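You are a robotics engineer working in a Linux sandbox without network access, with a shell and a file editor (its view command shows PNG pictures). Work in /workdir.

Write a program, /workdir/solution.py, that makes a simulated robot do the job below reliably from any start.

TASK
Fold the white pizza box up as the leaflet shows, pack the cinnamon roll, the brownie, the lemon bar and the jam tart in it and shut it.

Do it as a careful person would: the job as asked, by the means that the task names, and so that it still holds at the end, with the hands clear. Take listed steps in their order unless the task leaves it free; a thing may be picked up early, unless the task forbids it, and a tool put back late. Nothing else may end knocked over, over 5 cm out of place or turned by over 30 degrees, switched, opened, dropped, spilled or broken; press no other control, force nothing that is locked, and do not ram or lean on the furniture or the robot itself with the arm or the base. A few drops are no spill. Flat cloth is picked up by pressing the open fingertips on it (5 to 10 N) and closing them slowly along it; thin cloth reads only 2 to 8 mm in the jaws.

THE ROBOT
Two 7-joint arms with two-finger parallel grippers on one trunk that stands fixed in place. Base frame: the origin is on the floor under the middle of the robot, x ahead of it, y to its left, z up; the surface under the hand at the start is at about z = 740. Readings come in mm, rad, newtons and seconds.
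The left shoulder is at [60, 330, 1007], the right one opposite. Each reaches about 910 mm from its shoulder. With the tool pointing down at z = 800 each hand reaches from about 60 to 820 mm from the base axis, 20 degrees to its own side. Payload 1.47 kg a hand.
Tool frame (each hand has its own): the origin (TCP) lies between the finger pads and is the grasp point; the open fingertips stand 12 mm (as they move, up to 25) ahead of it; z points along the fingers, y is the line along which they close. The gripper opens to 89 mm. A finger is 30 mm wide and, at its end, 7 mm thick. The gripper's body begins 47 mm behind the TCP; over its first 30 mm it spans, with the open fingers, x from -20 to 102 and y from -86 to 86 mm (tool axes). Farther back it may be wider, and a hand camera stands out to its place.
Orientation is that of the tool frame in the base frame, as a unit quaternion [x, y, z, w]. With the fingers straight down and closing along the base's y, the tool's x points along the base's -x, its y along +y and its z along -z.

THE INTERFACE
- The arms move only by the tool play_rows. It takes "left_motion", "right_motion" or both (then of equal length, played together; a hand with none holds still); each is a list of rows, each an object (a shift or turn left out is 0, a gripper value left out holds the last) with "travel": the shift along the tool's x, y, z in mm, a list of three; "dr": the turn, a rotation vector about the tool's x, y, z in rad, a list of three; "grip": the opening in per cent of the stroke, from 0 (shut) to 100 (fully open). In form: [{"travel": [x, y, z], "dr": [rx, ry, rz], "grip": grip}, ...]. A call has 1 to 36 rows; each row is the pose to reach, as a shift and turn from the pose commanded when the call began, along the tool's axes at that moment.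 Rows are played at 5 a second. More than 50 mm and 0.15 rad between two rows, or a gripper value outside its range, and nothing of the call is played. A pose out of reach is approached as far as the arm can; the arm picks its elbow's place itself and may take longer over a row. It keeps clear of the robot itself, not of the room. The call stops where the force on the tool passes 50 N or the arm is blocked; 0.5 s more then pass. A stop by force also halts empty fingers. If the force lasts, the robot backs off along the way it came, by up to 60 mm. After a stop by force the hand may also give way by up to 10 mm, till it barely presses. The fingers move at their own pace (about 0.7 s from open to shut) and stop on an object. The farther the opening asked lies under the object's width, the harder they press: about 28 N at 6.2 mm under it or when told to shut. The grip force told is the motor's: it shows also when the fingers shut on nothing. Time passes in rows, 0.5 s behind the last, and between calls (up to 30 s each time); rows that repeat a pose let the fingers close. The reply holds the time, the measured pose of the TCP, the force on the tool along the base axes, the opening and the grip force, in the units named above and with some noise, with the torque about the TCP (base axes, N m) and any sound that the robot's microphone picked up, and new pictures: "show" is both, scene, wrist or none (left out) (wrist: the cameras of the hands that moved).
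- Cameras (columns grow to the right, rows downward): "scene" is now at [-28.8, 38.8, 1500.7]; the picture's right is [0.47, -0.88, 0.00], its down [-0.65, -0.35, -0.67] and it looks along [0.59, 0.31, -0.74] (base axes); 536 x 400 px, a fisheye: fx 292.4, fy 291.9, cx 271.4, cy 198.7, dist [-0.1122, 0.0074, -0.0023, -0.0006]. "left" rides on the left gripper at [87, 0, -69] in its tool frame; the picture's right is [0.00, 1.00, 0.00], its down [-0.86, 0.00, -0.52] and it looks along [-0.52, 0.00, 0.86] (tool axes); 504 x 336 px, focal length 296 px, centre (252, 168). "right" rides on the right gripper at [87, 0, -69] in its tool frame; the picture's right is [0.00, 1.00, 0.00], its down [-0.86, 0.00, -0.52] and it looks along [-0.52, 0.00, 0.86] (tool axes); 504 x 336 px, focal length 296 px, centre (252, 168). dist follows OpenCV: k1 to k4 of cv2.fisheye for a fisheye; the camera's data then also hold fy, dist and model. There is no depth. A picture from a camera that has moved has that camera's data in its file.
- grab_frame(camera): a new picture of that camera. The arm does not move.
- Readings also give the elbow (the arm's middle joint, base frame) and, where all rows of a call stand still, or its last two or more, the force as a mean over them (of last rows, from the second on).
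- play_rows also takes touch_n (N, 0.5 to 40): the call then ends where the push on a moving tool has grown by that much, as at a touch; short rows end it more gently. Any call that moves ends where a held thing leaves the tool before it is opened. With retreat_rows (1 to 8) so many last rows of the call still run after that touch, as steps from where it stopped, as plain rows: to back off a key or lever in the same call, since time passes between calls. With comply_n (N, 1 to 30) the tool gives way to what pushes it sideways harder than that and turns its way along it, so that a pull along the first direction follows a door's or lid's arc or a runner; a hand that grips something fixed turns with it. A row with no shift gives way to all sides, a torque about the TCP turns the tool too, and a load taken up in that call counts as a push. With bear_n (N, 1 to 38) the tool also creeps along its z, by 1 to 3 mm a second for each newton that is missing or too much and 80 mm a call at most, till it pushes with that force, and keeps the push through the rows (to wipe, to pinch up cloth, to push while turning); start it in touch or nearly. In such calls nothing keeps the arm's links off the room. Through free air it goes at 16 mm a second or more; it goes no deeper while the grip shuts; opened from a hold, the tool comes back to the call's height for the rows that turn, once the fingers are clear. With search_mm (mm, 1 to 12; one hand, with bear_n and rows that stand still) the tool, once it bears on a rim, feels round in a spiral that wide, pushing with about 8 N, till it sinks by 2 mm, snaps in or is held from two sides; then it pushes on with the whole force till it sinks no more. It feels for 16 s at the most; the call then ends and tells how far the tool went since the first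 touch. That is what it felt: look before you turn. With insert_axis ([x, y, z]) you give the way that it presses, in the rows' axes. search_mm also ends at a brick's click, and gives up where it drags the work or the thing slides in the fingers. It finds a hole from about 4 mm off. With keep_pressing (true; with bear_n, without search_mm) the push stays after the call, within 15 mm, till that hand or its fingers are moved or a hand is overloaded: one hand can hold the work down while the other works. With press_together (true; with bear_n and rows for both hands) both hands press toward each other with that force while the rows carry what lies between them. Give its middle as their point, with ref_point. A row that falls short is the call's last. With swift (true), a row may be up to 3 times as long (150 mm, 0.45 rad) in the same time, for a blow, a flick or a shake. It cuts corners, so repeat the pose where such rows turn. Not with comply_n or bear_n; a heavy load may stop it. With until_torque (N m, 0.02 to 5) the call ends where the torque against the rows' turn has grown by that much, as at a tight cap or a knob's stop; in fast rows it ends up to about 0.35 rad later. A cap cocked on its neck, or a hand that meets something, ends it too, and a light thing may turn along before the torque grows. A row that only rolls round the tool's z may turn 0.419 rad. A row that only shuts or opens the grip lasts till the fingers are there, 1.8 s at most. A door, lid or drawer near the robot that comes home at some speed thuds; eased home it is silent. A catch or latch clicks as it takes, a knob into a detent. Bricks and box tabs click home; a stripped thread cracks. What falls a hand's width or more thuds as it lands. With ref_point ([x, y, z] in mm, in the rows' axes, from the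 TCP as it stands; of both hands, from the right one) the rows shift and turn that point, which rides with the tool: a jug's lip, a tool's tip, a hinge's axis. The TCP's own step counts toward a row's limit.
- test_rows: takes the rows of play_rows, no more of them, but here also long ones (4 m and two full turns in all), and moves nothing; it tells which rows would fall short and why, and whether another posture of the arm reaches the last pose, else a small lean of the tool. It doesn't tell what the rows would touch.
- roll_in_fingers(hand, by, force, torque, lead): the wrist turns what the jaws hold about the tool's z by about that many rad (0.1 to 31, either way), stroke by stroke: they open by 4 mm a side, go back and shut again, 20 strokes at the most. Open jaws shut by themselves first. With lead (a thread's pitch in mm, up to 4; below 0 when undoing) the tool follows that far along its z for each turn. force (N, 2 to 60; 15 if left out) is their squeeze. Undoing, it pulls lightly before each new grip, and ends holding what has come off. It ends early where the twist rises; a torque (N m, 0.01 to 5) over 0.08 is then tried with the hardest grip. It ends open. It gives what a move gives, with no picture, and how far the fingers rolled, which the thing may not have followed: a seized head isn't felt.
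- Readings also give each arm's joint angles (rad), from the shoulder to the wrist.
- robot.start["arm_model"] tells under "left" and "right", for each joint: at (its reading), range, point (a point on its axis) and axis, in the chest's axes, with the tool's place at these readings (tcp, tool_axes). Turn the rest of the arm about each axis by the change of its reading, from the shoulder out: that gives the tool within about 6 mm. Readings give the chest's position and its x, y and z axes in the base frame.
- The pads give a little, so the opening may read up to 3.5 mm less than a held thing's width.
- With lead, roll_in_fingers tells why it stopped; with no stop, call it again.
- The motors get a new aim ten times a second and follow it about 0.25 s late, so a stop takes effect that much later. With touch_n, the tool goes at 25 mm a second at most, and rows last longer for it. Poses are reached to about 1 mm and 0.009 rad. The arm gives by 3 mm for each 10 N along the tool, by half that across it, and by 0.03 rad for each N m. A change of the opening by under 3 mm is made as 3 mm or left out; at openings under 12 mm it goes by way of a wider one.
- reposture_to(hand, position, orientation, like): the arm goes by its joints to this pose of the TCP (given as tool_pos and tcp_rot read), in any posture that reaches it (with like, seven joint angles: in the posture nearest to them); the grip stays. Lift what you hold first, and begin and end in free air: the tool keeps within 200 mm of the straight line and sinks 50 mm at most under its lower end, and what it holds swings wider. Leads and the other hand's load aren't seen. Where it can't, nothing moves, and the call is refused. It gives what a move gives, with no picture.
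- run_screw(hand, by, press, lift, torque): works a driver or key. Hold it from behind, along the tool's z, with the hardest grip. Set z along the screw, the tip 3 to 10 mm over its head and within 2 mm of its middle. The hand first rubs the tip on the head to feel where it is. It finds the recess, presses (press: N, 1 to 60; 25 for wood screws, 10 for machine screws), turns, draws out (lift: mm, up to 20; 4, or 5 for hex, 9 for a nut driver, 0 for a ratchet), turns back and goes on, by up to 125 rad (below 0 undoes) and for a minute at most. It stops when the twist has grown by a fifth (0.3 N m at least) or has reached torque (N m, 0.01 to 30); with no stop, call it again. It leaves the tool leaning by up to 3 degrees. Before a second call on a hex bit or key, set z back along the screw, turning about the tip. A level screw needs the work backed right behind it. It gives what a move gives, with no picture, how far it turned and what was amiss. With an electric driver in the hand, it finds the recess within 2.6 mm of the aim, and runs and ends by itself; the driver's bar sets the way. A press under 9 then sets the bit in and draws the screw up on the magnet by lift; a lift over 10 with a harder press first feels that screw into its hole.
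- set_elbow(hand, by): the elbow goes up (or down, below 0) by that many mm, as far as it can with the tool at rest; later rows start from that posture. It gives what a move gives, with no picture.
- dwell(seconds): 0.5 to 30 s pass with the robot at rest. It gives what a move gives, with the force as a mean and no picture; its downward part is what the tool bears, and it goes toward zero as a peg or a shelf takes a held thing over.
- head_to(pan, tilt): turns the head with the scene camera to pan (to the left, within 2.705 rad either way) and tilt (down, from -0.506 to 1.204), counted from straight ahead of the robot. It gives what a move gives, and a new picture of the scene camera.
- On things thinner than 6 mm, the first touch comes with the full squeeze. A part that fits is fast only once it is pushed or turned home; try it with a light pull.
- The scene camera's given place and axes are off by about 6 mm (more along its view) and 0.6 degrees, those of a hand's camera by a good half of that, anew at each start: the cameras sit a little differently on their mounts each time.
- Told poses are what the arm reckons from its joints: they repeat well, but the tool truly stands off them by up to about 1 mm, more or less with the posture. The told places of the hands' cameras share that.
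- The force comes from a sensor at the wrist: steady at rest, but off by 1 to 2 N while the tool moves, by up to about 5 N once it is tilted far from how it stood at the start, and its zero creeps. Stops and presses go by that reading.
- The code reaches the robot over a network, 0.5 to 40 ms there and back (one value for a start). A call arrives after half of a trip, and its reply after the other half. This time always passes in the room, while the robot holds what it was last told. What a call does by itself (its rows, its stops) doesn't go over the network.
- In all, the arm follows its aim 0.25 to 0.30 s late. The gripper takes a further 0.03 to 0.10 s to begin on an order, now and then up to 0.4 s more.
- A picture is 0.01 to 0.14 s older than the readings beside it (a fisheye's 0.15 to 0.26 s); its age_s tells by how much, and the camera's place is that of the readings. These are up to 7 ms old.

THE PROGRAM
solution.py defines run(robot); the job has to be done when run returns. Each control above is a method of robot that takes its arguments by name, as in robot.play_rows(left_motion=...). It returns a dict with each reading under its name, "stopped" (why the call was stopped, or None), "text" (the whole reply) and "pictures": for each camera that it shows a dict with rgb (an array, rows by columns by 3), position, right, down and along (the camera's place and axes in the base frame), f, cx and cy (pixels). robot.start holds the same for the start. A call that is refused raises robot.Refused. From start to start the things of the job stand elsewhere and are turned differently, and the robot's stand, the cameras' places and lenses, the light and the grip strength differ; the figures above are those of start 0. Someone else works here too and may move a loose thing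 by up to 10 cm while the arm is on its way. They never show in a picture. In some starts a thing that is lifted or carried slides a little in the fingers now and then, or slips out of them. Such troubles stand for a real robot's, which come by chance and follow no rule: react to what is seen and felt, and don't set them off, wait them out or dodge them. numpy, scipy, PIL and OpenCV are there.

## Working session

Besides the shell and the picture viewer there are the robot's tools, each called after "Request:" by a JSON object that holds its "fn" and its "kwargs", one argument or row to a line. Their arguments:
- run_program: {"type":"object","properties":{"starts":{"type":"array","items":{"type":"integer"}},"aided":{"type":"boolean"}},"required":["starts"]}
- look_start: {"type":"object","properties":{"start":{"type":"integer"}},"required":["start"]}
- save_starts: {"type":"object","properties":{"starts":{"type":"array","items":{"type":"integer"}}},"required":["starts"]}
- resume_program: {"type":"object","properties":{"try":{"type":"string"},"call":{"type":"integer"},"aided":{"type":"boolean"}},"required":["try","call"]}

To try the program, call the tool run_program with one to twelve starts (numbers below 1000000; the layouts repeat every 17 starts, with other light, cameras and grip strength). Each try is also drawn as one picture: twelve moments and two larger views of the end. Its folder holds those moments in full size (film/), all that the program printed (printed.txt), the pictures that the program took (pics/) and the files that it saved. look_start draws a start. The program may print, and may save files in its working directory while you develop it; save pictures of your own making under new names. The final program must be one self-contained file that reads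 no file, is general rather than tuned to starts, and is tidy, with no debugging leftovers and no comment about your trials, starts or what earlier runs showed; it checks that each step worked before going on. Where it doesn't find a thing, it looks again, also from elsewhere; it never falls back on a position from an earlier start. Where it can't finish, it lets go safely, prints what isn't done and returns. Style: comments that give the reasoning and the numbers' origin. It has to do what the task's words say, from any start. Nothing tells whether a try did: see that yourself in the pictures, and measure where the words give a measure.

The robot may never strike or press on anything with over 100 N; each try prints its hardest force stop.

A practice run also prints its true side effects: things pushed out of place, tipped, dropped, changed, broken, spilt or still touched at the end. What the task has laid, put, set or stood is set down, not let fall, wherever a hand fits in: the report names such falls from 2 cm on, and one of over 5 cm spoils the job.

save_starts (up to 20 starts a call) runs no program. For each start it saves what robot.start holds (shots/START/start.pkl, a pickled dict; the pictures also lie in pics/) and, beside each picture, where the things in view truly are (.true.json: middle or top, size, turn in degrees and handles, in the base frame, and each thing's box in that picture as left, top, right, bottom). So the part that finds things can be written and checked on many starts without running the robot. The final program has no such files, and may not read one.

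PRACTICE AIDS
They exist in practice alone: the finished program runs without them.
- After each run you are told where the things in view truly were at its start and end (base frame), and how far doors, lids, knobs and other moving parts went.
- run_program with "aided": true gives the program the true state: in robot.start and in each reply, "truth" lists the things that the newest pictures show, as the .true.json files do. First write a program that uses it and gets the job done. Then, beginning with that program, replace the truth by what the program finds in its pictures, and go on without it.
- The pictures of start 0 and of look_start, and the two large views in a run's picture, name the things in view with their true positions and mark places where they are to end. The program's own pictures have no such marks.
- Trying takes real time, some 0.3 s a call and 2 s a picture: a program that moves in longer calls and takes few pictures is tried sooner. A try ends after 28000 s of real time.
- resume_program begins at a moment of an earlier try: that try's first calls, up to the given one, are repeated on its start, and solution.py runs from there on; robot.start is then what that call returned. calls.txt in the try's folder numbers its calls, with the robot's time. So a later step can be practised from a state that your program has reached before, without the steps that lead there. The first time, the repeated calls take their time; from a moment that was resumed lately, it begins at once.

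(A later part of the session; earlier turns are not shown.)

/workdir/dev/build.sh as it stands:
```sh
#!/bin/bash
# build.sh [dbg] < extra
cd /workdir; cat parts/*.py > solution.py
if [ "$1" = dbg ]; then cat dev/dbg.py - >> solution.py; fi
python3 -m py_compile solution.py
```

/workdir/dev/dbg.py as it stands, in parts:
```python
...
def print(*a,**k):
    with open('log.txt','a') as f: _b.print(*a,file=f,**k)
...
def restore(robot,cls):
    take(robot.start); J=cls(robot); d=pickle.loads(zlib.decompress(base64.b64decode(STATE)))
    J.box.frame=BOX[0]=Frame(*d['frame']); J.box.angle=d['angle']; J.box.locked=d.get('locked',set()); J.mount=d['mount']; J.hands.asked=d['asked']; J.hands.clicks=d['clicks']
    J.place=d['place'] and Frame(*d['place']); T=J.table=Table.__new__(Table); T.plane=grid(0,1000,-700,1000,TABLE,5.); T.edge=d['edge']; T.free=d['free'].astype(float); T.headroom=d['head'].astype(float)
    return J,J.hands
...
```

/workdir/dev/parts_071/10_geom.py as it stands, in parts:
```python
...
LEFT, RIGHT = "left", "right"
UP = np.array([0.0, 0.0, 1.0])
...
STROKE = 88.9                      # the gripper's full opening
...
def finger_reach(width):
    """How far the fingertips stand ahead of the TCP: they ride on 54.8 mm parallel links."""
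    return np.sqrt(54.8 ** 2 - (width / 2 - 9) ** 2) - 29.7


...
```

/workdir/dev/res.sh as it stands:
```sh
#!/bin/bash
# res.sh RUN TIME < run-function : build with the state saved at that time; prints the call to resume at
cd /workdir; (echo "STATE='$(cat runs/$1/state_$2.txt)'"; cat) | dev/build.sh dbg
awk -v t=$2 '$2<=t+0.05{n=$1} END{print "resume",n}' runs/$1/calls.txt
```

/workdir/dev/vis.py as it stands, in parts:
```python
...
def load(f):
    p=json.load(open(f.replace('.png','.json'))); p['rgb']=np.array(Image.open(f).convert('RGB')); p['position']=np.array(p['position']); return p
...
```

```bash
cd /workdir && grep -h "grip_softly\|carry:12[34]" runs/071_start36/calls.log | sed -E 's/ +/ /g; s/ gap [0-9]+//' | cut -c1-110 | head -22; echo; for d in runs/071_start* runs/064_start* runs/070*; do echo -n "$(basename $d): "; grep "grip_softly" $d/calls.log | sed -E 's/.* t=([0-9]+) .* w ([0-9.]+) g ([0-9]+)( STOP)?.*/\2:\3\4/; s/ STOP/*/' | tr '\n' ' '; echo; done; grep -n -B3 -A3 "left the tool" runs/060_start11/log.txt | grep -v grip_soft | sed -E 's/ +/ /g' | cut -c1-170 | tail -12
```

```text
313 carry:1231 t=633 
314 carry:1233 t=636 r tip [ 298.3 -408. 9.3] F [ 0.4 -0.2 0.2] w 60.7 g 0 
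315 grip_softly:1217 t=638 r tip [ 298.5 -407.8 10. ] F [ 0.1 -0.2 0.6] w 46.0 g 4 STOP stopped in row 7 (righ
316 grip_softly:1217 t=639 r tip [ 298.5 -407.8 10. ] F [ 0.4 -0.2 0.6] w 44.4 g 2 
317 grip_softly:1217 t=640 r tip [ 297.7 -407.8 9.2] F [ 0.4 -0.3 0.2] w 45.5 g 2 STOP stopped in row 7 (right
318 grip_softly:1217 t=642 r tip [ 298.1 -407.8 9.3] F [ 0.3 -0.2 0.2] w 44.0 g 6 STOP stopped in row 1 (right
319 grip_softly:1217 t=643 r tip [ 298.1 -407.8 9.3] F [ 0.2 -0.3 0.3] w 42.5 g 2 
320 grip_softly:1217 t=645 r tip [ 298.1 -408.7 10. ] F [ 0.4 -0.2 0.1] w 43.1 g 8 STOP stopped in row 7 (righ
321 grip_softly:1217 t=645 r tip [ 298.1 -407.8 10.2] F [ 0.3 -0.5 0.6] w 40.7 g 3 
322 carry:1240 t=647 r tip [ 298.5 -409.4 69.7] F [ 0.2 0.1 -0.6] w 40.7 g 2 
323 carry:1241 t=651 r tip [ 33.5 -33.1 69. ] F [ 0.6 -0.4 -0.5] w 40.7 g 3 
324 carry:1244 t=655 r tip [ 31.9 -32.6 8.5] F [ 0.2 -0.3 0.5] w 40.7 g 2 STOP stopped in row 16 (right hand):
325 carry:1249 t=656 r tip [ 33.1 -33.5 8.7] F [ 0.3 -0.2 0. ] w 55.7 g 0 
335 carry:1231 t=670 
336 carry:1233 t=673 r tip [ 195.7 -366.1 9.6] F [ 0.5 -0.2 0.1] w 55.7 g 0 
337 grip_softly:1217 t=675 r tip [ 195.5 -366. 10.4] F [ 0.6 -0.4 0.3] w 42.0 g 3 
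338 carry:1240 t=676 r tip [ 195.9 -366.6 69.9] F [ 0.5 -0.3 -0.4] w 41.6 g 2 
339 carry:1241 t=681 r tip [32.1 35.3 71.1] F [ 0.5 -0.1 -0.5] w 41.6 g 3 
340 carry:1244 t=685 r tip [32.8 35.6 9.1] F [ 0.3 -0.4 0.5] w 42.0 g 3 STOP stopped in row 17 (right hand): t
341 carry:1249 t=687 r tip [32.6 36.9 9.1] F [ 0.5 -0.4 -0.1] w 50.8 g 0 
351 carry:1231 t=700 
352 carry:1233 t=703 r tip [ 260.1 -332.3 10. ] F [ 0.5 -0.4 0.3] w 51.7 g 0 

071_start34: 45.7:2 42.5:3 41.0:3 47.2:1 46.1:3 
071_start35: 45.2:2 43.5:3 42.2:3 41.1:4 47.3:2 
071_start36: 46.0:4* 44.4:2 45.5:2* 44.0:6* 42.5:2 43.1:8* 40.7:3 42.0:3 41.1:4 47.3:2 
071_start37: 45.2:2 43.7:4 42.2:3 41.0:4 47.5:3 
071_start38: 42.8:4 42.1:2 41.0:4 47.2:2 
071_start39: 44.9:2 42.1:2 41.3:4 47.2:2 45.6:3 
071_start40: 45.6:2 43.5:3 42.0:3 41.1:4 46.8:2 
071_start41: 46.0:7* 44.4:2 43.6:3 42.5:3 41.1:3 47.3:2 45.5:3 
071_start42: 46.7:5* 46.0:2 42.1:2 41.2:3 47.1:2 45.5:3 
071_start45: 46.1:6* 44.6:2 43.9:6* 42.5:2 42.1:2 41.0:3 47.2:2 45.7:3 
071_start47: 47.5:1* 46.8:5 45.1:6* 46.1:2* 45.6:2 45.6:2* 45.1:1 45.6:1* 43.7:4 42.0:2 41.3:4 48.0:3* 46.8:3 
071_start49: 45.6:4* 45.3:2 41.9:3 41.2:4 47.7:2 
064_start0: 46.8:0* 45.2:3 42.1:2 41.3:3 47.6:2 
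064_start1: 46.0:3* 45.5:2 41.6:3 41.1:3 47.5:3 
064_start16: 46.4:5* 45.6:2 43.6:7* 45.2:8* 42.8:3 42.4:3 41.2:3 47.2:3 
064_start19: 44.4:3 42.0:4 41.1:3 47.5:2 
064_start2: 44.9:4 42.0:3 41.2:3 47.2:3 
064_start3: 43.6:3 42.1:2 41.0:3 47.5:2 46.4:6* 45.7:4 
064_start5: 47.7:1* 45.1:3 41.9:2 41.3:4 47.4:2 
064_start8: 44.4:2 43.2:4* 42.8:2 42.0:3 41.2:3 47.6:2 
070_start16: 44.4:2 42.8:3 42.0:3 41.2:3 46.8:3 
32- tray [('cin', 0.89, 31.0, -33.0), ('bro', 0.9, 33.0, 37.0)]
33---- carry lemon bar t=704.3
34- grip lemon bar ask 40.2 is 41.3 F 3.5 score 0.86 off [-1.8 -3.2]
35: !! 364 carry:1150 stopped in row 13 (right hand): the held thing left the tool; the commanded pose is now the measured one
36: 364 carry:1150 t=723 gap 312 r tip [ 18.5 -115.1 69.9] F [-0.1 -0.1 1.7] w 39.9 g 0 STOP stopped in row 13 (right hand): the held thing left the tool
37:Packing the lemon bar: stopped in row 13 (right hand): the held thing left the tool; the commanded pose is now the measured one
38- tray [('cin', 0.9, 31.0, -33.0), ('bro', 0.9, 33.0, 37.0)]
39---- carry lemon bar t=727.8
40-Packing the lemon bar: a finger comes down on something
```

```bash
cd /workdir && ls runs/071_start47/film runs/071_start47/pics/*.png | tail -45 | tr '\n' ' '; grep -n "" runs/071_start47/calls.txt | sed -n '425,440p'; cat dev/mont.py
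```

```text
runs/071_start47/pics/364_left.png runs/071_start47/pics/383_left.png runs/071_start47/pics/388_right.png runs/071_start47/pics/392_right.png runs/071_start47/pics/402_right.png runs/071_start47/pics/406_right.png runs/071_start47/pics/410_right.png runs/071_start47/pics/420_right.png runs/071_start47/pics/425_right.png runs/071_start47/pics/429_right.png runs/071_start47/pics/443_right.png runs/071_start47/pics/447_right.png runs/071_start47/pics/452_right.png runs/071_start47/pics/463_right.png runs/071_start47/pics/467_right.png runs/071_start47/pics/471_right.png runs/071_start47/pics/481_right.png runs/071_start47/pics/485_right.png runs/071_start47/pics/489_right.png runs/071_start47/pics/493_right.png runs/071_start47/pics/497_right.png runs/071_start47/pics/501_right.png runs/071_start47/pics/505_right.png runs/071_start47/pics/510_right.png runs/071_start47/pics/514_right.png runs/071_start47/pics/518_right.png runs/071_start47/pics/522_right.png runs/071_start47/pics/526_right.png runs/071_start47/pics/530_right.png runs/071_start47/pics/543_right.png runs/071_start47/pics/545_scene.png  runs/071_start47/film: 00_0s.png 01_29s.png 02_62s.png 03_98s.png 04_142s.png 05_205s.png 06_321s.png 07_444s.png 08_581s.png 09_681s.png 10_797s.png 11_844s.png 425:425 760.7 s play_rows
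426:426 764.4 s play_rows
427:427 765.3 s play_rows
428:428 766.6 s reposture_to
429:429 767.7 s play_rows
430:430 768.8 s dwell
431:431 768.8 s grab_frame
432:432 771.4 s reposture_to
433:433 772.1 s play_rows
434:434 773.1 s dwell
435:435 773.1 s grab_frame
436:436 775.4 s reposture_to
437:437 776.1 s play_rows
438:438 777.1 s dwell
439:439 777.1 s grab_frame
440:440 779.7 s reposture_to
import sys
from PIL import Image
out=sys.argv[1]; cols=int(sys.argv[2]); sc=float(sys.argv[3]); fl=sys.argv[4:]
flip=False
if fl[0]=='flip': flip=True; fl=fl[1:]
ims=[Image.open(f).convert('RGB') for f in fl]
if flip: ims=[i.rotate(180) for i in ims]
ims=[i.resize((int(i.width*sc),int(i.height*sc)),Image.LANCZOS) for i in ims]
w=max(i.width for i in ims);h=max(i.height for i in ims)
W=Image.new('RGB',(w*cols,h*((len(ims)+cols-1)//cols)))
for k,i in enumerate(ims): W.paste(i,(w*(k%cols),h*(k//cols)))
W.save(out)
```

```bash
cd /workdir && sed -n '/def grip_softly/,/def carry/p' dev/parts_060/60_pack.py; for d in runs/060_start*; do echo -n "$(basename $d): "; grep "grip_softly" $d/calls.log | sed -E 's/.* t=([0-9]+) .* w ([0-9.]+) g ([0-9]+)( STOP)?.*/\2:\3\4/; s/ STOP/*/' | tr '\n' ' '; echo; done; awk '$2>630 && $2<647' runs/071_start36/calls.txt; ls runs/071_start36/state*; python3 - <<'EOF'
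import json,glob
f=glob.glob('/workdir/shots/2/pics/*scene*.true.json')[0]
t=json.load(open(f)); t=t['things'] if isinstance(t,dict) else t
print([x for x in t if 'roll' in x['name'] or 'lemon' in x['name']])
EOF
python3 dev/mont.py dev/a.png 2 1.2 runs/071_start47/pics/388_right.png runs/071_start47/pics/392_right.png runs/071_start47/pics/485_right.png runs/071_start47/pics/489_right.png
```

```text
    def grip_softly(self, pastry):
        """Under 1.5 N a pastry stays behind, and from 7 N it keeps a dent. The fingers take no small
        steps, so they open again before each tighter try."""
        H = self.hands
        place, axes, wide = H.pose(RIGHT)
        pose = lambda width: (place + axes[:, 2] * (finger_reach(wide) - finger_reach(width)), axes, width)
        for step in range(3, 8):
            width = pastry.size[0] - pastry.give * step / 3
            H.move(RIGHT, [pose(width)] * 5)
            if H.squeeze(RIGHT) > 2:
                return width
            H.move(RIGHT, [pose(pastry.size[0] + 4)] * 2)
        raise Trouble("the fingers find nothing between them")

    def carry(self, pastry):
060_start1: 45.5:3 42.0:2 41.1:2 47.5:3 
060_start10: 43.7:3 41.4:3 41.1:2* 40.7:8 47.4:2 55.5:0 45.5:4 
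060_start11: 45.5:2 42.0:3 41.3:4 40.2:1 45.5:0 40.2:2 47.2:2 
060_start12: 45.2:2 42.2:2 41.1:3 46.9:2 55.8:0 45.2:4 
060_start13: 45.1:2 55.1:0 43.7:3 42.5:3 41.1:3 47.4:2 
060_start14: 45.6:2 41.5:2 41.2:3* 41.2:3 47.5:2 
060_start15: 44.9:2* 45.2:2 55.1:0 43.5:3 42.2:2 50.0:0 40.8:4 41.5:2 46.2:0 41.1:4 47.6:3 
060_start4: 43.6:4 42.8:4* 41.8:3 41.0:4* 41.0:3 48.2:5* 47.2:3 
060_start6: 45.4:2* 45.4:1* 45.1:2 55.0:0 43.2:2 41.9:2 49.6:0 41.9:8* 40.3:3 41.3:4 47.4:2 55.7:0 45.4:4 
060_start7: 41.2:16 42.0:2 41.2:3 47.7:2 
060_start8: 45.2:2 42.0:3 41.2:3 47.6:3 
060_start9: 45.4:2 55.0:0 43.5:3 42.2:4 41.3:3 46.7:2 
343 631.1 s reposture_to
344 632.2 s play_rows
345 633.2 s dwell
346 633.2 s grab_frame
347 636.0 s play_rows
348 637.9 s play_rows
349 638.6 s play_rows
350 640.5 s play_rows
351 641.9 s play_rows
352 642.6 s play_rows
353 644.7 s play_rows
354 645.4 s play_rows
355 646.7 s play_rows
runs/071_start36/state_151.3.txt
runs/071_start36/state_202.2.txt
runs/071_start36/state_249.1.txt
runs/071_start36/state_291.2.txt
runs/071_start36/state_333.4.txt
runs/071_start36/state_396.5.txt
runs/071_start36/state_432.1.txt
runs/071_start36/state_501.0.txt
runs/071_start36/state_570.2.txt
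runs/071_start36/state_622.2.txt
runs/071_start36/state_662.1.txt
runs/071_start36/state_691.9.txt
runs/071_start36/state_720.8.txt
runs/071_start36/state_754.2.txt
runs/071_start36/state_95.3.txt
[{'name': 'cinnamon roll', 'centre': [687.0, -223.0, 758.0], 'size': [51.0, 51.0, 28.0], 'yaw': -152.0, 'tilt': 0, 'foot_top_z': [744.0, 771.0], 'box': [393, 137, 407, 152]}, {'name': 'lemon bar', 'centre': [646.0, -148.0, 755.0], 'size': [42.0, 52.0, 22.0], 'yaw': -156.0, 'tilt': 0, 'foot_top_z': [744.0, 766.0], 'box': [372, 139, 389, 153]}]
```

View /workdir/dev/a.png

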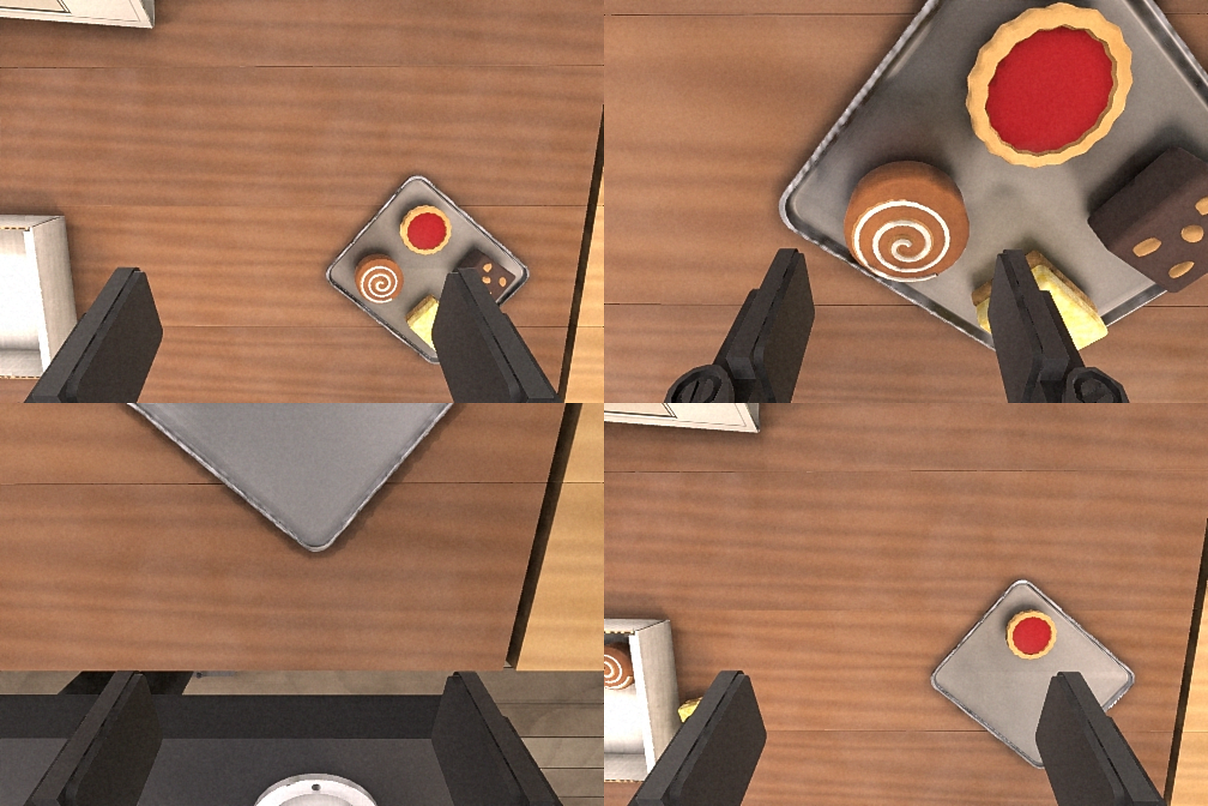

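```bash
cd /workdir && cat > dev/r.py <<'EOF'
def run(robot):
    J,H=restore(robot,Job); H.asked[RIGHT]=61
    place,axes,wide=H.pose(RIGHT)
    pose=lambda width:(place+axes[:,2]*(finger_reach(wide)-finger_reach(width)),axes,width)
    def raw(ws):
        p,a,_=H.pose(RIGHT)
        r=robot.play_rows(right_motion=[{"travel":(a.T@(pose(w)[0]-p)).tolist(),"grip":100*w/STROKE} for w in ws]); H.reading.update(r)
        return r
    def watch(tag,n=24):
        out=[]
        for k in range(n):
            r=robot.test_rows(right_motion=[{"travel":[0,0,0]}])
            if 'right_grip_width' not in r: r=robot.grab_frame(camera='right')
            out.append(f"{r['right_grip_width']:.1f}:{r['right_finger_force']:.1f}"); t=r['time']
            _t.sleep(0.04)
        print(tag,'t=%.2f'%t,' '.join(out))
    for ws in ([53],[50],[47],[44]):
        r=raw(ws); print(ws,r['time'],r['stopped'],r['right_grip_width'],r['right_finger_force']); watch(str(ws),16)
    r=raw([55]*2)
    r=raw([50,50,44.5]); print(r['time'],r['stopped'],r['right_grip_width'],r['right_finger_force']); watch('44.5',30)
    raw([60]*3)
EOF
dev/res.sh 071_start36 622.2 < dev/r.py
```

```text
resume 338
```

Request:
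{"fn": "resume_program", "kwargs": {
  "try": "071_start36",
  "call": 347,
  "aided": true
}}

```text
start 36: the program crashed; ended at 637 s after 3 calls; force stops 0; side effects: none; picture: runs/072_start36/film.png
truly, at the start (base frame, mm): white pizza box middle [435.0, 121.0, 741.0], turned 8.0 degrees; cinnamon roll middle [687.0, -223.0, 758.0], turned -152.0 degrees; white pizza box inside top [434.0, 122.0, 743.0], turned 8.0 degrees; brownie middle [582.0, -182.0, 755.0], turned -147.0 degrees; lemon bar middle [646.0, -148.0, 755.0], turned -156.0 degrees; jam tart middle [623.0, -257.0, 754.0], turned -152.0 degrees; white pizza box right side middle [539.0, 135.0, 741.0], turned to 0.0 degrees (shut 90.0, open 0.0); white pizza box front wall middle [450.0, 12.0, 741.0], turned to -0.0 degrees (shut 90.0, open 0.0); white pizza box back wall middle [420.0, 230.0, 741.0], turned to -0.0 degrees (shut 90.0, open 0.0); white pizza box left side middle [330.0, 106.0, 741.0], turned to 0.0 degrees (shut 90.0, open 0.0); white pizza box wall top middle [453.0, -15.0, 741.0], turned to -0.0 degrees (shut 90.0, open 0.0); white pizza box right front ear middle [554.0, 24.0, 741.0], turned to -0.0 degrees (shut 90.0, open 0.0); white pizza box right back ear middle [524.0, 244.0, 741.0], turned to 0.0 degrees (shut 90.0, open 0.0); white pizza box inner wall middle [457.0, -41.0, 741.0], turned to 0.0 degrees (shut 90.0, open 0.0); white pizza box left front ear middle [346.0, -5.0, 741.0], turned to -0.0 degrees (shut 90.0, open 0.0); white pizza box left back ear middle [316.0, 215.0, 741.0], turned to 0.0 degrees (shut 90.0, open 0.0)
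truly, at the end (base frame, mm): white pizza box middle [385.0, 185.0, 741.0], turned 0.0 degrees; cinnamon roll middle [686.0, -223.0, 758.0], turned -152.0 degrees; white pizza box inside top [385.0, 187.0, 743.0], turned 0.0 degrees; brownie middle [582.0, -182.0, 755.0], turned -147.0 degrees; lemon bar middle [646.0, -148.0, 755.0], turned -156.0 degrees; jam tart middle [623.0, -257.0, 754.0], turned -152.0 degrees; baking tin middle [634.0, -203.0, 744.0], turned -152.0 degrees; white pizza box lid flap middle [384.0, 435.0, 888.0], turned to 61.5 degrees (shut 90.0, open 0.0); white pizza box left lid wing middle [309.0, 365.0, 836.0], turned to 93.9 degrees (shut 90.0, open 0.0); white pizza box lid middle [384.0, 374.0, 820.0], turned to -0.2 degrees (shut 90.0, open 0.0); white pizza box right lid wing middle [461.0, 365.0, 836.0], turned to 92.9 degrees (shut 90.0, open 0.0); white pizza box back wall middle [385.0, 290.0, 756.0], turned to 37.6 degrees (shut 90.0, open 0.0); white pizza box left back ear middle [329.0, 271.0, 765.0], turned to 84.6 degrees (shut 90.0, open 0.0); white pizza box right back ear middle [440.0, 271.0, 765.0], turned to 84.9 degrees (shut 90.0, open 0.0); white pizza box right front ear middle [437.0, 102.0, 765.0], turned to 89.6 degrees (shut 90.0, open 0.0); white pizza box front wall middle [385.0, 98.0, 765.0], turned to 89.4 degrees (shut 90.0, open 0.0)
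truly, parts that move: white pizza box right side turns from 90 (shut) to 0 (open) degrees: 0 at the start, 0 to 144 on the way, 89.3 at the end; white pizza box front wall turns from 90 (shut) to 0 (open) degrees: -0 at the start, -1.6 to 90.7 on the way, 89.4 at the end; white pizza box back wall turns from 90 (shut) to 0 (open) degrees: -0 at the start, -2 to 85.9 on the way, 37.6 at the end; white pizza box left side turns from 90 (shut) to 0 (open) degrees: 0 at the start, 0 to 147.1 on the way, 89.1 at the end; white pizza box wall top turns from 90 (shut) to 0 (open) degrees: -0 at the start, -0 to 97.5 on the way, 89 at the end; white pizza box right front ear turns from 90 (shut) to 0 (open) degrees: -0 at the start, -21.9 to 156.1 on the way, 89.6 at the end; white pizza box right back ear turns from 90 (shut) to 0 (open) degrees: 0 at the start, -21.9 to 144.7 on the way, 84.9 at the end; white pizza box inner wall turns from 90 (shut) to 0 (open) degrees: 0 at the start, 0 to 109.2 on the way, 90.1 at the end
Traceback (most recent call last):
  File "solution.py", line 1545, in run
    r=raw(ws); print(ws,r['time'],r['stopped'],r['right_grip_width'],r['right_finger_force']); watch(str(ws),16)
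                                                                                               ~~~~~^^^^^^^^^^^^
  File "solution.py", line 1541, in watch
    out.append(f"{r['right_grip_width']:.1f}:{r['right_finger_force']:.1f}"); t=r['time']
                  ~^^^^^^^^^^^^^^^^^^^^
KeyError: 'right_grip_width'
```

```bash
cd /workdir && cat runs/072_start36/log.txt; tail -5 runs/072_start36/printed.txt
```

```text
[53] 636.7 None 52.8 0.0
                                                                                               ~~~~~^^^^^^^^^^^^
  File "solution.py", line 1541, in watch
    out.append(f"{r['right_grip_width']:.1f}:{r['right_finger_force']:.1f}"); t=r['time']
                  ~^^^^^^^^^^^^^^^^^^^^
KeyError: 'right_grip_width'
```

```bash
cd /workdir && cat > dev/r.py <<'EOF'
def run(robot):
    J,H=restore(robot,Job); H.asked[RIGHT]=61
    place,axes,wide=H.pose(RIGHT)
    pose=lambda width:(place+axes[:,2]*(finger_reach(wide)-finger_reach(width)),axes,width)
    f=lambda r:f"{r['right_grip_width']:.1f}:{r['right_finger_force']:.1f}"+('*' if r['stopped'] else '')
    def raw(ws,n=7):
        p,a,_=H.pose(RIGHT); t=H.reading['time']
        r=robot.play_rows(right_motion=[{"travel":(a.T@(pose(w)[0]-p)).tolist(),"grip":100*w/STROKE} for w in ws]); H.reading.update(r)
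        out=[f(r)]; dt=r['time']-t
        for k in range(n): r=robot.dwell(seconds=0.5); out.append(f(r)); H.reading.update(r)
        print(ws,'%.1f'%dt,' '.join(out))
    raw([53],0); raw([50],3); raw([47]); raw([44],10); raw([55]*2,0)
    raw([52],1); raw([48.7],3); raw([45.5]); raw([42.3],10); raw([55]*2,0)
    raw([50,50,44.5],12)
    raw([60]*3,0)
EOF
dev/res.sh 071_start36 622.2 < dev/r.py
```

```text
resume 338
```

Request:
{"fn": "resume_program", "kwargs": {
  "try": "071_start36",
  "call": 347,
  "aided": true
}}

```text
start 36: the program ran to its end; ended at 701 s after 65 calls; force stops 0; side effects: none; picture: runs/073_start36/film.png
truly, at the start (base frame, mm): white pizza box middle [435.0, 121.0, 741.0], turned 8.0 degrees; cinnamon roll middle [687.0, -223.0, 758.0], turned -152.0 degrees; white pizza box inside top [434.0, 122.0, 743.0], turned 8.0 degrees; brownie middle [582.0, -182.0, 755.0], turned -147.0 degrees; lemon bar middle [646.0, -148.0, 755.0], turned -156.0 degrees; jam tart middle [623.0, -257.0, 754.0], turned -152.0 degrees; white pizza box right side middle [539.0, 135.0, 741.0], turned to 0.0 degrees (shut 90.0, open 0.0); white pizza box front wall middle [450.0, 12.0, 741.0], turned to -0.0 degrees (shut 90.0, open 0.0); white pizza box back wall middle [420.0, 230.0, 741.0], turned to -0.0 degrees (shut 90.0, open 0.0); white pizza box left side middle [330.0, 106.0, 741.0], turned to 0.0 degrees (shut 90.0, open 0.0); white pizza box wall top middle [453.0, -15.0, 741.0], turned to -0.0 degrees (shut 90.0, open 0.0); white pizza box right front ear middle [554.0, 24.0, 741.0], turned to -0.0 degrees (shut 90.0, open 0.0); white pizza box right back ear middle [524.0, 244.0, 741.0], turned to 0.0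 degrees (shut 90.0, open 0.0); white pizza box inner wall middle [457.0, -41.0, 741.0], turned to 0.0 degrees (shut 90.0, open 0.0); white pizza box left front ear middle [346.0, -5.0, 741.0], turned to -0.0 degrees (shut 90.0, open 0.0); white pizza box left back ear middle [316.0, 215.0, 741.0], turned to 0.0 degrees (shut 90.0, open 0.0)
truly, at the end (base frame, mm): white pizza box middle [385.0, 185.0, 741.0], turned 0.0 degrees; cinnamon roll middle [686.0, -222.0, 758.0], turned -154.0 degrees; white pizza box inside top [385.0, 187.0, 743.0], turned 0.0 degrees; brownie middle [582.0, -182.0, 755.0], turned -147.0 degrees; lemon bar middle [646.0, -148.0, 755.0], turned -156.0 degrees; jam tart middle [623.0, -257.0, 754.0], turned -152.0 degrees; baking tin middle [634.0, -202.0, 744.0], turned -152.0 degrees; white pizza box lid flap middle [384.0, 435.0, 888.0], turned to 61.5 degrees (shut 90.0, open 0.0); white pizza box left lid wing middle [309.0, 365.0, 836.0], turned to 93.9 degrees (shut 90.0, open 0.0); white pizza box lid middle [384.0, 374.0, 820.0], turned to -0.2 degrees (shut 90.0, open 0.0); white pizza box right lid wing middle [461.0, 365.0, 836.0], turned to 92.9 degrees (shut 90.0, open 0.0); white pizza box back wall middle [385.0, 290.0, 756.0], turned to 37.6 degrees (shut 90.0, open 0.0); white pizza box left back ear middle [329.0, 271.0, 765.0], turned to 84.6 degrees (shut 90.0, open 0.0); white pizza box right back ear middle [440.0, 271.0, 765.0], turned to 84.9 degrees (shut 90.0, open 0.0); white pizza box front wall middle [385.0, 98.0, 765.0], turned to 89.4 degrees (shut 90.0, open 0.0); white pizza box wall top middle [385.0, 101.0, 789.0], turned to 89.0 degrees (shut 90.0, open 0.0)
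truly, parts that move: white pizza box right side turns from 90 (shut) to 0 (open) degrees: 0 at the start, 0 to 0 on the way, 0 at the end; white pizza box front wall turns from 90 (shut) to 0 (open) degrees: -0 at the start, -0 to 89.4 on the way, 89.4 at the end; white pizza box back wall turns from 90 (shut) to 0 (open) degrees: -0 at the start, -0 to 37.6 on the way, 37.6 at the end; white pizza box left side turns from 90 (shut) to 0 (open) degrees: 0 at the start, 0 to 0 on the way, 0 at the end; white pizza box wall top turns from 90 (shut) to 0 (open) degrees: -0 at the start, -0 to 89 on the way, 89 at the end; white pizza box right front ear turns from 90 (shut) to 0 (open) degrees: -0 at the start, -0 to -0 on the way, -0 at the end; white pizza box right back ear turns from 90 (shut) to 0 (open) degrees: 0 at the start, 0 to 84.9 on the way, 84.9 at the end; white pizza box inner wall turns from 90 (shut) to 0 (open) degrees: 0 at the start, 0 to 0 on the way, 0 at the end
```

```bash
cd /workdir && cat runs/073_start36/log.txt; tail -5 runs/073_start36/printed.txt
```

```text
[53] 0.7 52.8:0.0
[50] 0.7 50.4:1.2 50.4:0.9 50.4:1.3 50.4:1.1
[47] 0.9 46.0:2.5 46.0:2.2 46.0:2.2 46.0:1.7 46.0:1.9 46.0:2.1 46.0:1.1 46.0:1.5
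[44] 0.9 44.0:2.4 44.0:1.7 44.0:2.5 44.0:2.5 44.0:2.6 44.0:2.4 44.0:2.6 44.0:2.5 44.0:2.7 44.0:2.8 44.0:2.8
[55, 55] 0.9 54.8:0.0
[52] 0.7 51.7:0.0 51.7:0.0
[48.7] 0.7 47.3:15.5 48.8:0.9 48.8:0.9 48.8:1.2
[45.5] 1.4 46.4:3.4* 45.5:1.3 45.5:1.3 45.5:1.5 45.5:1.2 45.5:0.9 45.5:1.7 45.5:1.3
[42.3] 1.6 44.0:4.7* 42.5:2.0 42.5:1.8 42.5:2.2 42.5:1.6 42.5:1.6 42.5:2.4 42.5:1.7 42.5:2.3 42.5:2.3 42.5:1.9
[55, 55] 0.9 55.2:0.1
[50, 50, 44.5] 1.2 45.1:1.5 44.9:0.6 44.9:1.0 44.9:1.0 44.9:0.9 44.9:0.5 44.9:1.3 44.9:1.1 44.9:1.1 44.9:0.6 44.9:1.4 44.9:0.9 44.9:0.9
[60, 60, 60] 1.1 59.6:0.0
```

```bash
cd /workdir && cat > dev/gx.sh <<'EOF'
#!/bin/bash
# gx.sh 'python statements' : grip experiment at the roll
cd /workdir; cat > dev/r.py <<EOT
def run(robot):
    J,H=restore(robot,Job); H.asked[RIGHT]=61
    place,axes,wide=H.pose(RIGHT)
    pose=lambda width,z=0:(place+z*UP+axes[:,2]*(finger_reach(wide)-finger_reach(width)),axes,width)
    f=lambda r:f"{r['right_grip_width']:.1f}:{r['right_finger_force']:.1f}"+('*' if r['stopped'] else '')
    def raw(ws,n=3,z=0):
        p,a,_=H.pose(RIGHT); t=H.reading['time']
        r=robot.play_rows(right_motion=[{"travel":(a.T@(pose(w,z)[0]-p)).tolist(),"grip":100*w/STROKE} for w in ws]); H.reading.update(r)
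        out=[f(r)]; dt=r['time']-t
        for k in range(n): r=robot.dwell(seconds=0.5); out.append(f(r)); H.reading.update(r)
        if n: print(ws[0],ws[-1],'%.1f'%dt,' '.join(out))
    $1
    raw([60]*3,0)
EOT
dev/res.sh 071_start36 622.2 < dev/r.py
EOF
chmod +x dev/gx.sh; dev/gx.sh 'for k in range(8): raw([42.5],4); raw([61]*3,0)'
```

```text
resume 338
```

Request:
{"fn": "resume_program", "kwargs": {
  "try": "071_start36",
  "call": 347
}}

```text
start 36: the program ran to its end; ended at 686 s after 49 calls; force stops 0; side effects: none; picture: runs/074_start36/film.png
truly, at the start (base frame, mm): white pizza box middle [435.0, 121.0, 741.0], turned 8.0 degrees; cinnamon roll middle [687.0, -223.0, 758.0], turned -152.0 degrees; white pizza box inside top [434.0, 122.0, 743.0], turned 8.0 degrees; brownie middle [582.0, -182.0, 755.0], turned -147.0 degrees; lemon bar middle [646.0, -148.0, 755.0], turned -156.0 degrees; jam tart middle [623.0, -257.0, 754.0], turned -152.0 degrees; white pizza box right side middle [539.0, 135.0, 741.0], turned to 0.0 degrees (shut 90.0, open 0.0); white pizza box front wall middle [450.0, 12.0, 741.0], turned to -0.0 degrees (shut 90.0, open 0.0); white pizza box back wall middle [420.0, 230.0, 741.0], turned to -0.0 degrees (shut 90.0, open 0.0); white pizza box left side middle [330.0, 106.0, 741.0], turned to 0.0 degrees (shut 90.0, open 0.0); white pizza box wall top middle [453.0, -15.0, 741.0], turned to -0.0 degrees (shut 90.0, open 0.0); white pizza box right front ear middle [554.0, 24.0, 741.0], turned to -0.0 degrees (shut 90.0, open 0.0); white pizza box right back ear middle [524.0, 244.0, 741.0], turned to 0.0 degrees (shut 90.0, open 0.0); white pizza box inner wall middle [457.0, -41.0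, 741.0], turned to 0.0 degrees (shut 90.0, open 0.0); white pizza box left front ear middle [346.0, -5.0, 741.0], turned to -0.0 degrees (shut 90.0, open 0.0); white pizza box left back ear middle [316.0, 215.0, 741.0], turned to 0.0 degrees (shut 90.0, open 0.0)
truly, at the end (base frame, mm): white pizza box middle [385.0, 185.0, 741.0], turned 0.0 degrees; cinnamon roll middle [684.0, -225.0, 758.0], turned -157.0 degrees; white pizza box inside top [385.0, 187.0, 743.0], turned 0.0 degrees; brownie middle [582.0, -182.0, 755.0], turned -147.0 degrees; lemon bar middle [646.0, -148.0, 755.0], turned -156.0 degrees; jam tart middle [623.0, -257.0, 754.0], turned -152.0 degrees; baking tin middle [634.0, -203.0, 744.0], turned -152.0 degrees; white pizza box lid flap middle [384.0, 435.0, 888.0], turned to 61.5 degrees (shut 90.0, open 0.0); white pizza box left lid wing middle [309.0, 365.0, 836.0], turned to 93.9 degrees (shut 90.0, open 0.0); white pizza box lid middle [384.0, 374.0, 820.0], turned to -0.2 degrees (shut 90.0, open 0.0); white pizza box right lid wing middle [461.0, 365.0, 836.0], turned to 92.9 degrees (shut 90.0, open 0.0); white pizza box back wall middle [385.0, 290.0, 756.0], turned to 37.6 degrees (shut 90.0, open 0.0); white pizza box left back ear middle [329.0, 271.0, 765.0], turned to 84.6 degrees (shut 90.0, open 0.0); white pizza box right back ear middle [440.0, 271.0, 765.0], turned to 84.9 degrees (shut 90.0, open 0.0); white pizza box front wall middle [385.0, 98.0, 765.0], turned to 89.4 degrees (shut 90.0, open 0.0); white pizza box wall top middle [385.0, 101.0, 789.0], turned to 89.0 degrees (shut 90.0, open 0.0)
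truly, parts that move: white pizza box right side turns from 90 (shut) to 0 (open) degrees: 0 at the start, 0 to 0 on the way, 0 at the end; white pizza box front wall turns from 90 (shut) to 0 (open) degrees: -0 at the start, -0 to 89.4 on the way, 89.4 at the end; white pizza box back wall turns from 90 (shut) to 0 (open) degrees: -0 at the start, -0 to 37.6 on the way, 37.6 at the end; white pizza box left side turns from 90 (shut) to 0 (open) degrees: 0 at the start, 0 to 0 on the way, 0 at the end; white pizza box wall top turns from 90 (shut) to 0 (open) degrees: -0 at the start, -0 to 89 on the way, 89 at the end; white pizza box right front ear turns from 90 (shut) to 0 (open) degrees: -0 at the start, -0 to -0 on the way, -0 at the end; white pizza box right back ear turns from 90 (shut) to 0 (open) degrees: 0 at the start, 0 to 84.9 on the way, 84.9 at the end; white pizza box inner wall turns from 90 (shut) to 0 (open) degrees: 0 at the start, 0 to 0 on the way, 0 at the end
```

```bash
cd /workdir && cat runs/074_start36/log.txt; dev/gx.sh 'for k in range(3): [raw([w],2) for w in (53,50,47,44,41,38)]; raw([61]*3,0)'
```

```text
42.5 42.5 0.7 44.0:8.0 42.5:3.3 42.9:3.5 42.5:3.8 42.9:3.7
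42.5 42.5 1.2 43.6:2.3 43.6:2.9 43.6:3.1 43.6:2.8 43.6:2.3
42.5 42.5 0.7 44.4:5.4 43.6:2.5 43.6:2.4 43.6:3.1 43.6:3.2
42.5 42.5 1.2 43.6:3.0 43.6:2.0 43.6:2.4 43.6:2.7 43.6:3.0
42.5 42.5 1.2 43.1:2.8 43.6:2.9 43.6:3.0 43.6:2.5 43.6:2.5
42.5 42.5 1.2 43.1:2.5 43.6:3.0 43.6:2.6 43.6:2.7 43.6:2.2
42.5 42.5 0.7 44.0:4.4 43.1:3.1 43.1:2.6 43.1:2.9 43.1:2.5
42.5 42.5 1.2 43.1:3.1 43.1:3.5 43.1:2.5 43.1:2.6 43.1:2.8
resume 338
```

Request:
{"fn": "resume_program", "kwargs": {
  "try": "071_start36",
  "call": 347
}}

```text
start 36: the program ran to its end; ended at 696 s after 58 calls; force stops 0; side effects: bakebox roll bun broken; picture: runs/075_start36/film.png
truly, at the start (base frame, mm): white pizza box middle [435.0, 121.0, 741.0], turned 8.0 degrees; cinnamon roll middle [687.0, -223.0, 758.0], turned -152.0 degrees; white pizza box inside top [434.0, 122.0, 743.0], turned 8.0 degrees; brownie middle [582.0, -182.0, 755.0], turned -147.0 degrees; lemon bar middle [646.0, -148.0, 755.0], turned -156.0 degrees; jam tart middle [623.0, -257.0, 754.0], turned -152.0 degrees; white pizza box right side middle [539.0, 135.0, 741.0], turned to 0.0 degrees (shut 90.0, open 0.0); white pizza box front wall middle [450.0, 12.0, 741.0], turned to -0.0 degrees (shut 90.0, open 0.0); white pizza box back wall middle [420.0, 230.0, 741.0], turned to -0.0 degrees (shut 90.0, open 0.0); white pizza box left side middle [330.0, 106.0, 741.0], turned to 0.0 degrees (shut 90.0, open 0.0); white pizza box wall top middle [453.0, -15.0, 741.0], turned to -0.0 degrees (shut 90.0, open 0.0); white pizza box right front ear middle [554.0, 24.0, 741.0], turned to -0.0 degrees (shut 90.0, open 0.0); white pizza box right back ear middle [524.0, 244.0, 741.0], turned to 0.0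 degrees (shut 90.0, open 0.0); white pizza box inner wall middle [457.0, -41.0, 741.0], turned to 0.0 degrees (shut 90.0, open 0.0); white pizza box left front ear middle [346.0, -5.0, 741.0], turned to -0.0 degrees (shut 90.0, open 0.0); white pizza box left back ear middle [316.0, 215.0, 741.0], turned to 0.0 degrees (shut 90.0, open 0.0)
truly, at the end (base frame, mm): white pizza box middle [385.0, 185.0, 741.0], turned 0.0 degrees; cinnamon roll middle [686.0, -221.0, 758.0], turned -152.0 degrees; white pizza box inside top [385.0, 187.0, 743.0], turned 0.0 degrees; brownie middle [582.0, -182.0, 755.0], turned -147.0 degrees; lemon bar middle [646.0, -148.0, 755.0], turned -156.0 degrees; jam tart middle [623.0, -257.0, 754.0], turned -152.0 degrees; baking tin middle [635.0, -203.0, 744.0], turned -152.0 degrees; white pizza box lid flap middle [384.0, 435.0, 888.0], turned to 61.5 degrees (shut 90.0, open 0.0); white pizza box left lid wing middle [309.0, 365.0, 836.0], turned to 93.9 degrees (shut 90.0, open 0.0); white pizza box lid middle [384.0, 374.0, 820.0], turned to -0.2 degrees (shut 90.0, open 0.0); white pizza box right lid wing middle [461.0, 365.0, 836.0], turned to 92.9 degrees (shut 90.0, open 0.0); white pizza box back wall middle [385.0, 290.0, 756.0], turned to 37.6 degrees (shut 90.0, open 0.0); white pizza box left back ear middle [329.0, 271.0, 765.0], turned to 84.6 degrees (shut 90.0, open 0.0); white pizza box right back ear middle [440.0, 271.0, 765.0], turned to 84.9 degrees (shut 90.0, open 0.0); white pizza box front wall middle [385.0, 98.0, 765.0], turned to 89.4 degrees (shut 90.0, open 0.0); white pizza box wall top middle [385.0, 101.0, 789.0], turned to 89.0 degrees (shut 90.0, open 0.0)
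truly, parts that move: white pizza box right side turns from 90 (shut) to 0 (open) degrees: 0 at the start, 0 to 0 on the way, 0 at the end; white pizza box front wall turns from 90 (shut) to 0 (open) degrees: -0 at the start, -0 to 89.4 on the way, 89.4 at the end; white pizza box back wall turns from 90 (shut) to 0 (open) degrees: -0 at the start, -0 to 37.6 on the way, 37.6 at the end; white pizza box left side turns from 90 (shut) to 0 (open) degrees: 0 at the start, 0 to 0 on the way, 0 at the end; white pizza box wall top turns from 90 (shut) to 0 (open) degrees: -0 at the start, -0 to 89 on the way, 89 at the end; white pizza box right front ear turns from 90 (shut) to 0 (open) degrees: -0 at the start, -0 to -0 on the way, -0 at the end; white pizza box right back ear turns from 90 (shut) to 0 (open) degrees: 0 at the start, 0 to 84.9 on the way, 84.9 at the end; white pizza box inner wall turns from 90 (shut) to 0 (open) degrees: 0 at the start, 0 to 0 on the way, 0 at the end
```

```bash
cd /workdir && cat runs/075_start36/log.txt
```

```text
53 53 0.7 52.8:0.0 52.8:0.1 52.8:0.1
50 50 1.2 50.4:1.3 50.4:1.1 50.4:0.8
47 47 0.9 46.0:2.5 46.0:1.9 46.0:1.5
44 44 0.9 44.0:2.6 44.0:2.6 44.0:2.8
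41 41 1.0 41.6:10.3 44.0:1.4 40.7:0.0
38 38 1.4 38.7:15.6 42.9:11.6 38.5:2.6
53 53 1.2 53.2:0.0 53.2:0.0 53.2:0.1
50 50 0.7 50.4:0.1 50.4:0.0 50.4:0.1
47 47 0.7 47.3:0.1 47.3:0.0 47.3:0.1
44 44 1.2 44.4:0.2 44.4:0.3 44.4:0.1
41 41 1.5 42.0:2.3* 41.6:1.5 41.1:1.4
38 38 2.0 41.1:2.2* 41.6:0.1 35.2:18.5
53 53 0.7 52.8:0.0 52.8:0.0 52.8:0.1
50 50 0.7 49.5:0.1 49.5:0.0 49.5:0.1
47 47 1.2 46.9:0.0 46.9:0.1 46.9:0.1
44 44 1.3 43.6:0.1 43.6:0.2 43.6:0.5
41 41 1.2 40.5:1.2 40.5:1.3 40.5:1.5
38 38 0.9 38.5:2.8 38.5:2.7 38.5:2.1
```

```bash
cd /workdir && dev/gx.sh 'for k in range(24): raw([43.0],2); raw([43.0]*3,1,8); raw([43.0]*3,0); raw([61]*3,0)'
```

```text
resume 338
```

Request:
{"fn": "resume_program", "kwargs": {
  "try": "071_start36",
  "call": 347
}}

```text
start 36: the program ran to its end; ended at 813 s after 169 calls; force stops 0; side effects: none; picture: runs/076_start36/film.png
truly, at the start (base frame, mm): white pizza box middle [435.0, 121.0, 741.0], turned 8.0 degrees; cinnamon roll middle [687.0, -223.0, 758.0], turned -152.0 degrees; white pizza box inside top [434.0, 122.0, 743.0], turned 8.0 degrees; brownie middle [582.0, -182.0, 755.0], turned -147.0 degrees; lemon bar middle [646.0, -148.0, 755.0], turned -156.0 degrees; jam tart middle [623.0, -257.0, 754.0], turned -152.0 degrees; white pizza box right side middle [539.0, 135.0, 741.0], turned to 0.0 degrees (shut 90.0, open 0.0); white pizza box front wall middle [450.0, 12.0, 741.0], turned to -0.0 degrees (shut 90.0, open 0.0); white pizza box back wall middle [420.0, 230.0, 741.0], turned to -0.0 degrees (shut 90.0, open 0.0); white pizza box left side middle [330.0, 106.0, 741.0], turned to 0.0 degrees (shut 90.0, open 0.0); white pizza box wall top middle [453.0, -15.0, 741.0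], turned to -0.0 degrees (shut 90.0, open 0.0); white pizza box right front ear middle [554.0, 24.0, 741.0], turned to -0.0 degrees (shut 90.0, open 0.0); white pizza box right back ear middle [524.0, 244.0, 741.0], turned to 0.0 degrees (shut 90.0, open 0.0); white pizza box inner wall middle [457.0, -41.0, 741.0], turned to 0.0 degrees (shut 90.0, open 0.0); white pizza box left front ear middle [346.0, -5.0, 741.0], turned to -0.0 degrees (shut 90.0, open 0.0); white pizza box left back ear middle [316.0, 215.0, 741.0], turned to 0.0 degrees (shut 90.0, open 0.0)
truly, at the end (base frame, mm): white pizza box middle [385.0, 185.0, 741.0], turned 0.0 degrees; cinnamon roll middle [687.0, -221.0, 758.0], turned -157.0 degrees; white pizza box inside top [385.0, 187.0, 743.0], turned 0.0 degrees; brownie middle [582.0, -182.0, 755.0], turned -147.0 degrees; lemon bar middle [646.0, -148.0, 755.0], turned -156.0 degrees; jam tart middle [623.0, -257.0, 754.0], turned -152.0 degrees; baking tin middle [634.0, -202.0, 744.0], turned -152.0 degrees; white pizza box lid flap middle [384.0, 435.0, 888.0], turned to 61.5 degrees (shut 90.0, open 0.0); white pizza box left lid wing middle [309.0, 365.0, 836.0], turned to 93.9 degrees (shut 90.0, open 0.0); white pizza box lid middle [384.0, 374.0, 820.0], turned to -0.2 degrees (shut 90.0, open 0.0); white pizza box right lid wing middle [461.0, 365.0, 836.0], turned to 92.9 degrees (shut 90.0, open 0.0); white pizza box back wall middle [385.0, 290.0, 756.0], turned to 37.6 degrees (shut 90.0, open 0.0); white pizza box left back ear middle [329.0, 271.0, 765.0], turned to 84.6 degrees (shut 90.0, open 0.0); white pizza box right back ear middle [440.0, 271.0, 765.0], turned to 84.9 degrees (shut 90.0, open 0.0); white pizza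 box front wall middle [385.0, 98.0, 765.0], turned to 89.4 degrees (shut 90.0, open 0.0); white pizza box wall top middle [385.0, 101.0, 789.0], turned to 89.0 degrees (shut 90.0, open 0.0)
truly, parts that move: white pizza box right side turns from 90 (shut) to 0 (open) degrees: 0 at the start, 0 to 0 on the way, 0 at the end; white pizza box front wall turns from 90 (shut) to 0 (open) degrees: -0 at the start, -0 to 89.4 on the way, 89.4 at the end; white pizza box back wall turns from 90 (shut) to 0 (open) degrees: -0 at the start, -0 to 37.6 on the way, 37.6 at the end; white pizza box left side turns from 90 (shut) to 0 (open) degrees: 0 at the start, 0 to 0 on the way, 0 at the end; white pizza box wall top turns from 90 (shut) to 0 (open) degrees: -0 at the start, -0 to 89 on the way, 89 at the end; white pizza box right front ear turns from 90 (shut) to 0 (open) degrees: -0 at the start, -0 to -0 on the way, -0 at the end; white pizza box right back ear turns from 90 (shut) to 0 (open) degrees: 0 at the start, 0 to 84.9 on the way, 84.9 at the end; white pizza box inner wall turns from 90 (shut) to 0 (open) degrees: 0 at the start, 0 to 0 on the way, 0 at the end
```

```bash
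cd /workdir && cut -d' ' -f3- runs/076_start36/log.txt | paste -d'|' - -
```

```text
0.7 44.9:4.3 44.0:2.2 44.0:2.3|1.1 44.0:2.3 44.0:2.9
1.3 44.0:2.6 44.0:2.8 44.0:2.0|1.1 44.0:2.6 44.0:2.5
1.2 44.0:2.4 44.0:2.4 44.0:2.2|1.3 44.0:2.7 44.0:2.2
0.7 44.4:4.4 43.6:2.2 43.6:2.6|1.1 43.6:2.6 43.6:2.1
0.7 44.4:4.8 43.6:2.2 43.6:2.6|1.1 43.6:2.2 43.6:2.4
0.7 44.4:8.1 44.9:5.5 43.6:1.1|1.1 43.6:1.4 43.6:1.9
1.2 43.1:2.3 43.1:1.1 43.1:2.1|1.1 43.1:1.8 43.1:1.6
1.4 42.0:0.0 43.6:2.1 43.6:2.3|1.1 43.1:1.7 43.1:1.3
1.2 43.1:2.2 42.9:2.3 42.9:1.6|1.1 42.9:1.9 42.9:2.2
1.2 43.6:2.2 43.6:2.3 43.6:1.7|1.1 43.6:1.4 43.6:1.8
1.3 39.6:17.3 43.6:2.0 43.6:1.8|1.1 43.6:1.1 43.6:1.2
0.7 44.0:4.2 43.1:1.7 43.1:1.6|1.1 43.1:2.2 43.1:1.5
0.8 44.4:5.1 43.1:1.4 43.1:2.0|1.1 43.1:2.4 43.1:2.0
1.3 44.0:4.3 43.6:1.4 43.6:1.4|0.6 43.6:1.8* 43.6:1.6
1.2 43.1:1.7 43.1:2.3 43.1:1.8|1.1 43.1:1.7 43.1:1.7
1.2 41.1:20.1 43.1:3.6 42.9:2.8|1.1 42.9:2.2 42.9:2.0
1.3 43.6:1.7 43.6:1.9 43.6:1.3|1.1 43.6:1.6 43.6:1.7
0.7 43.6:6.8 46.4:1.2 42.9:2.4|1.1 42.5:1.9 42.5:2.2
0.7 44.0:6.8 42.9:2.4 42.9:2.4|1.1 42.9:2.0 42.9:2.4
0.7 44.0:4.1 43.1:1.9 43.1:1.5|1.1 43.1:2.0 43.1:1.8
1.2 43.6:0.8 43.6:1.4 43.6:1.7|1.1 43.6:1.4 43.6:1.7
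1.2 39.2:15.3 43.6:1.3 43.6:1.5|0.6 43.6:1.4* 43.6:1.7
0.7 44.0:3.6 43.1:1.0 43.1:2.1|1.1 43.1:1.7 43.1:1.4
1.3 39.6:17.2 43.6:1.7 43.6:1.7|1.1 43.6:1.5 43.6:1.4
```

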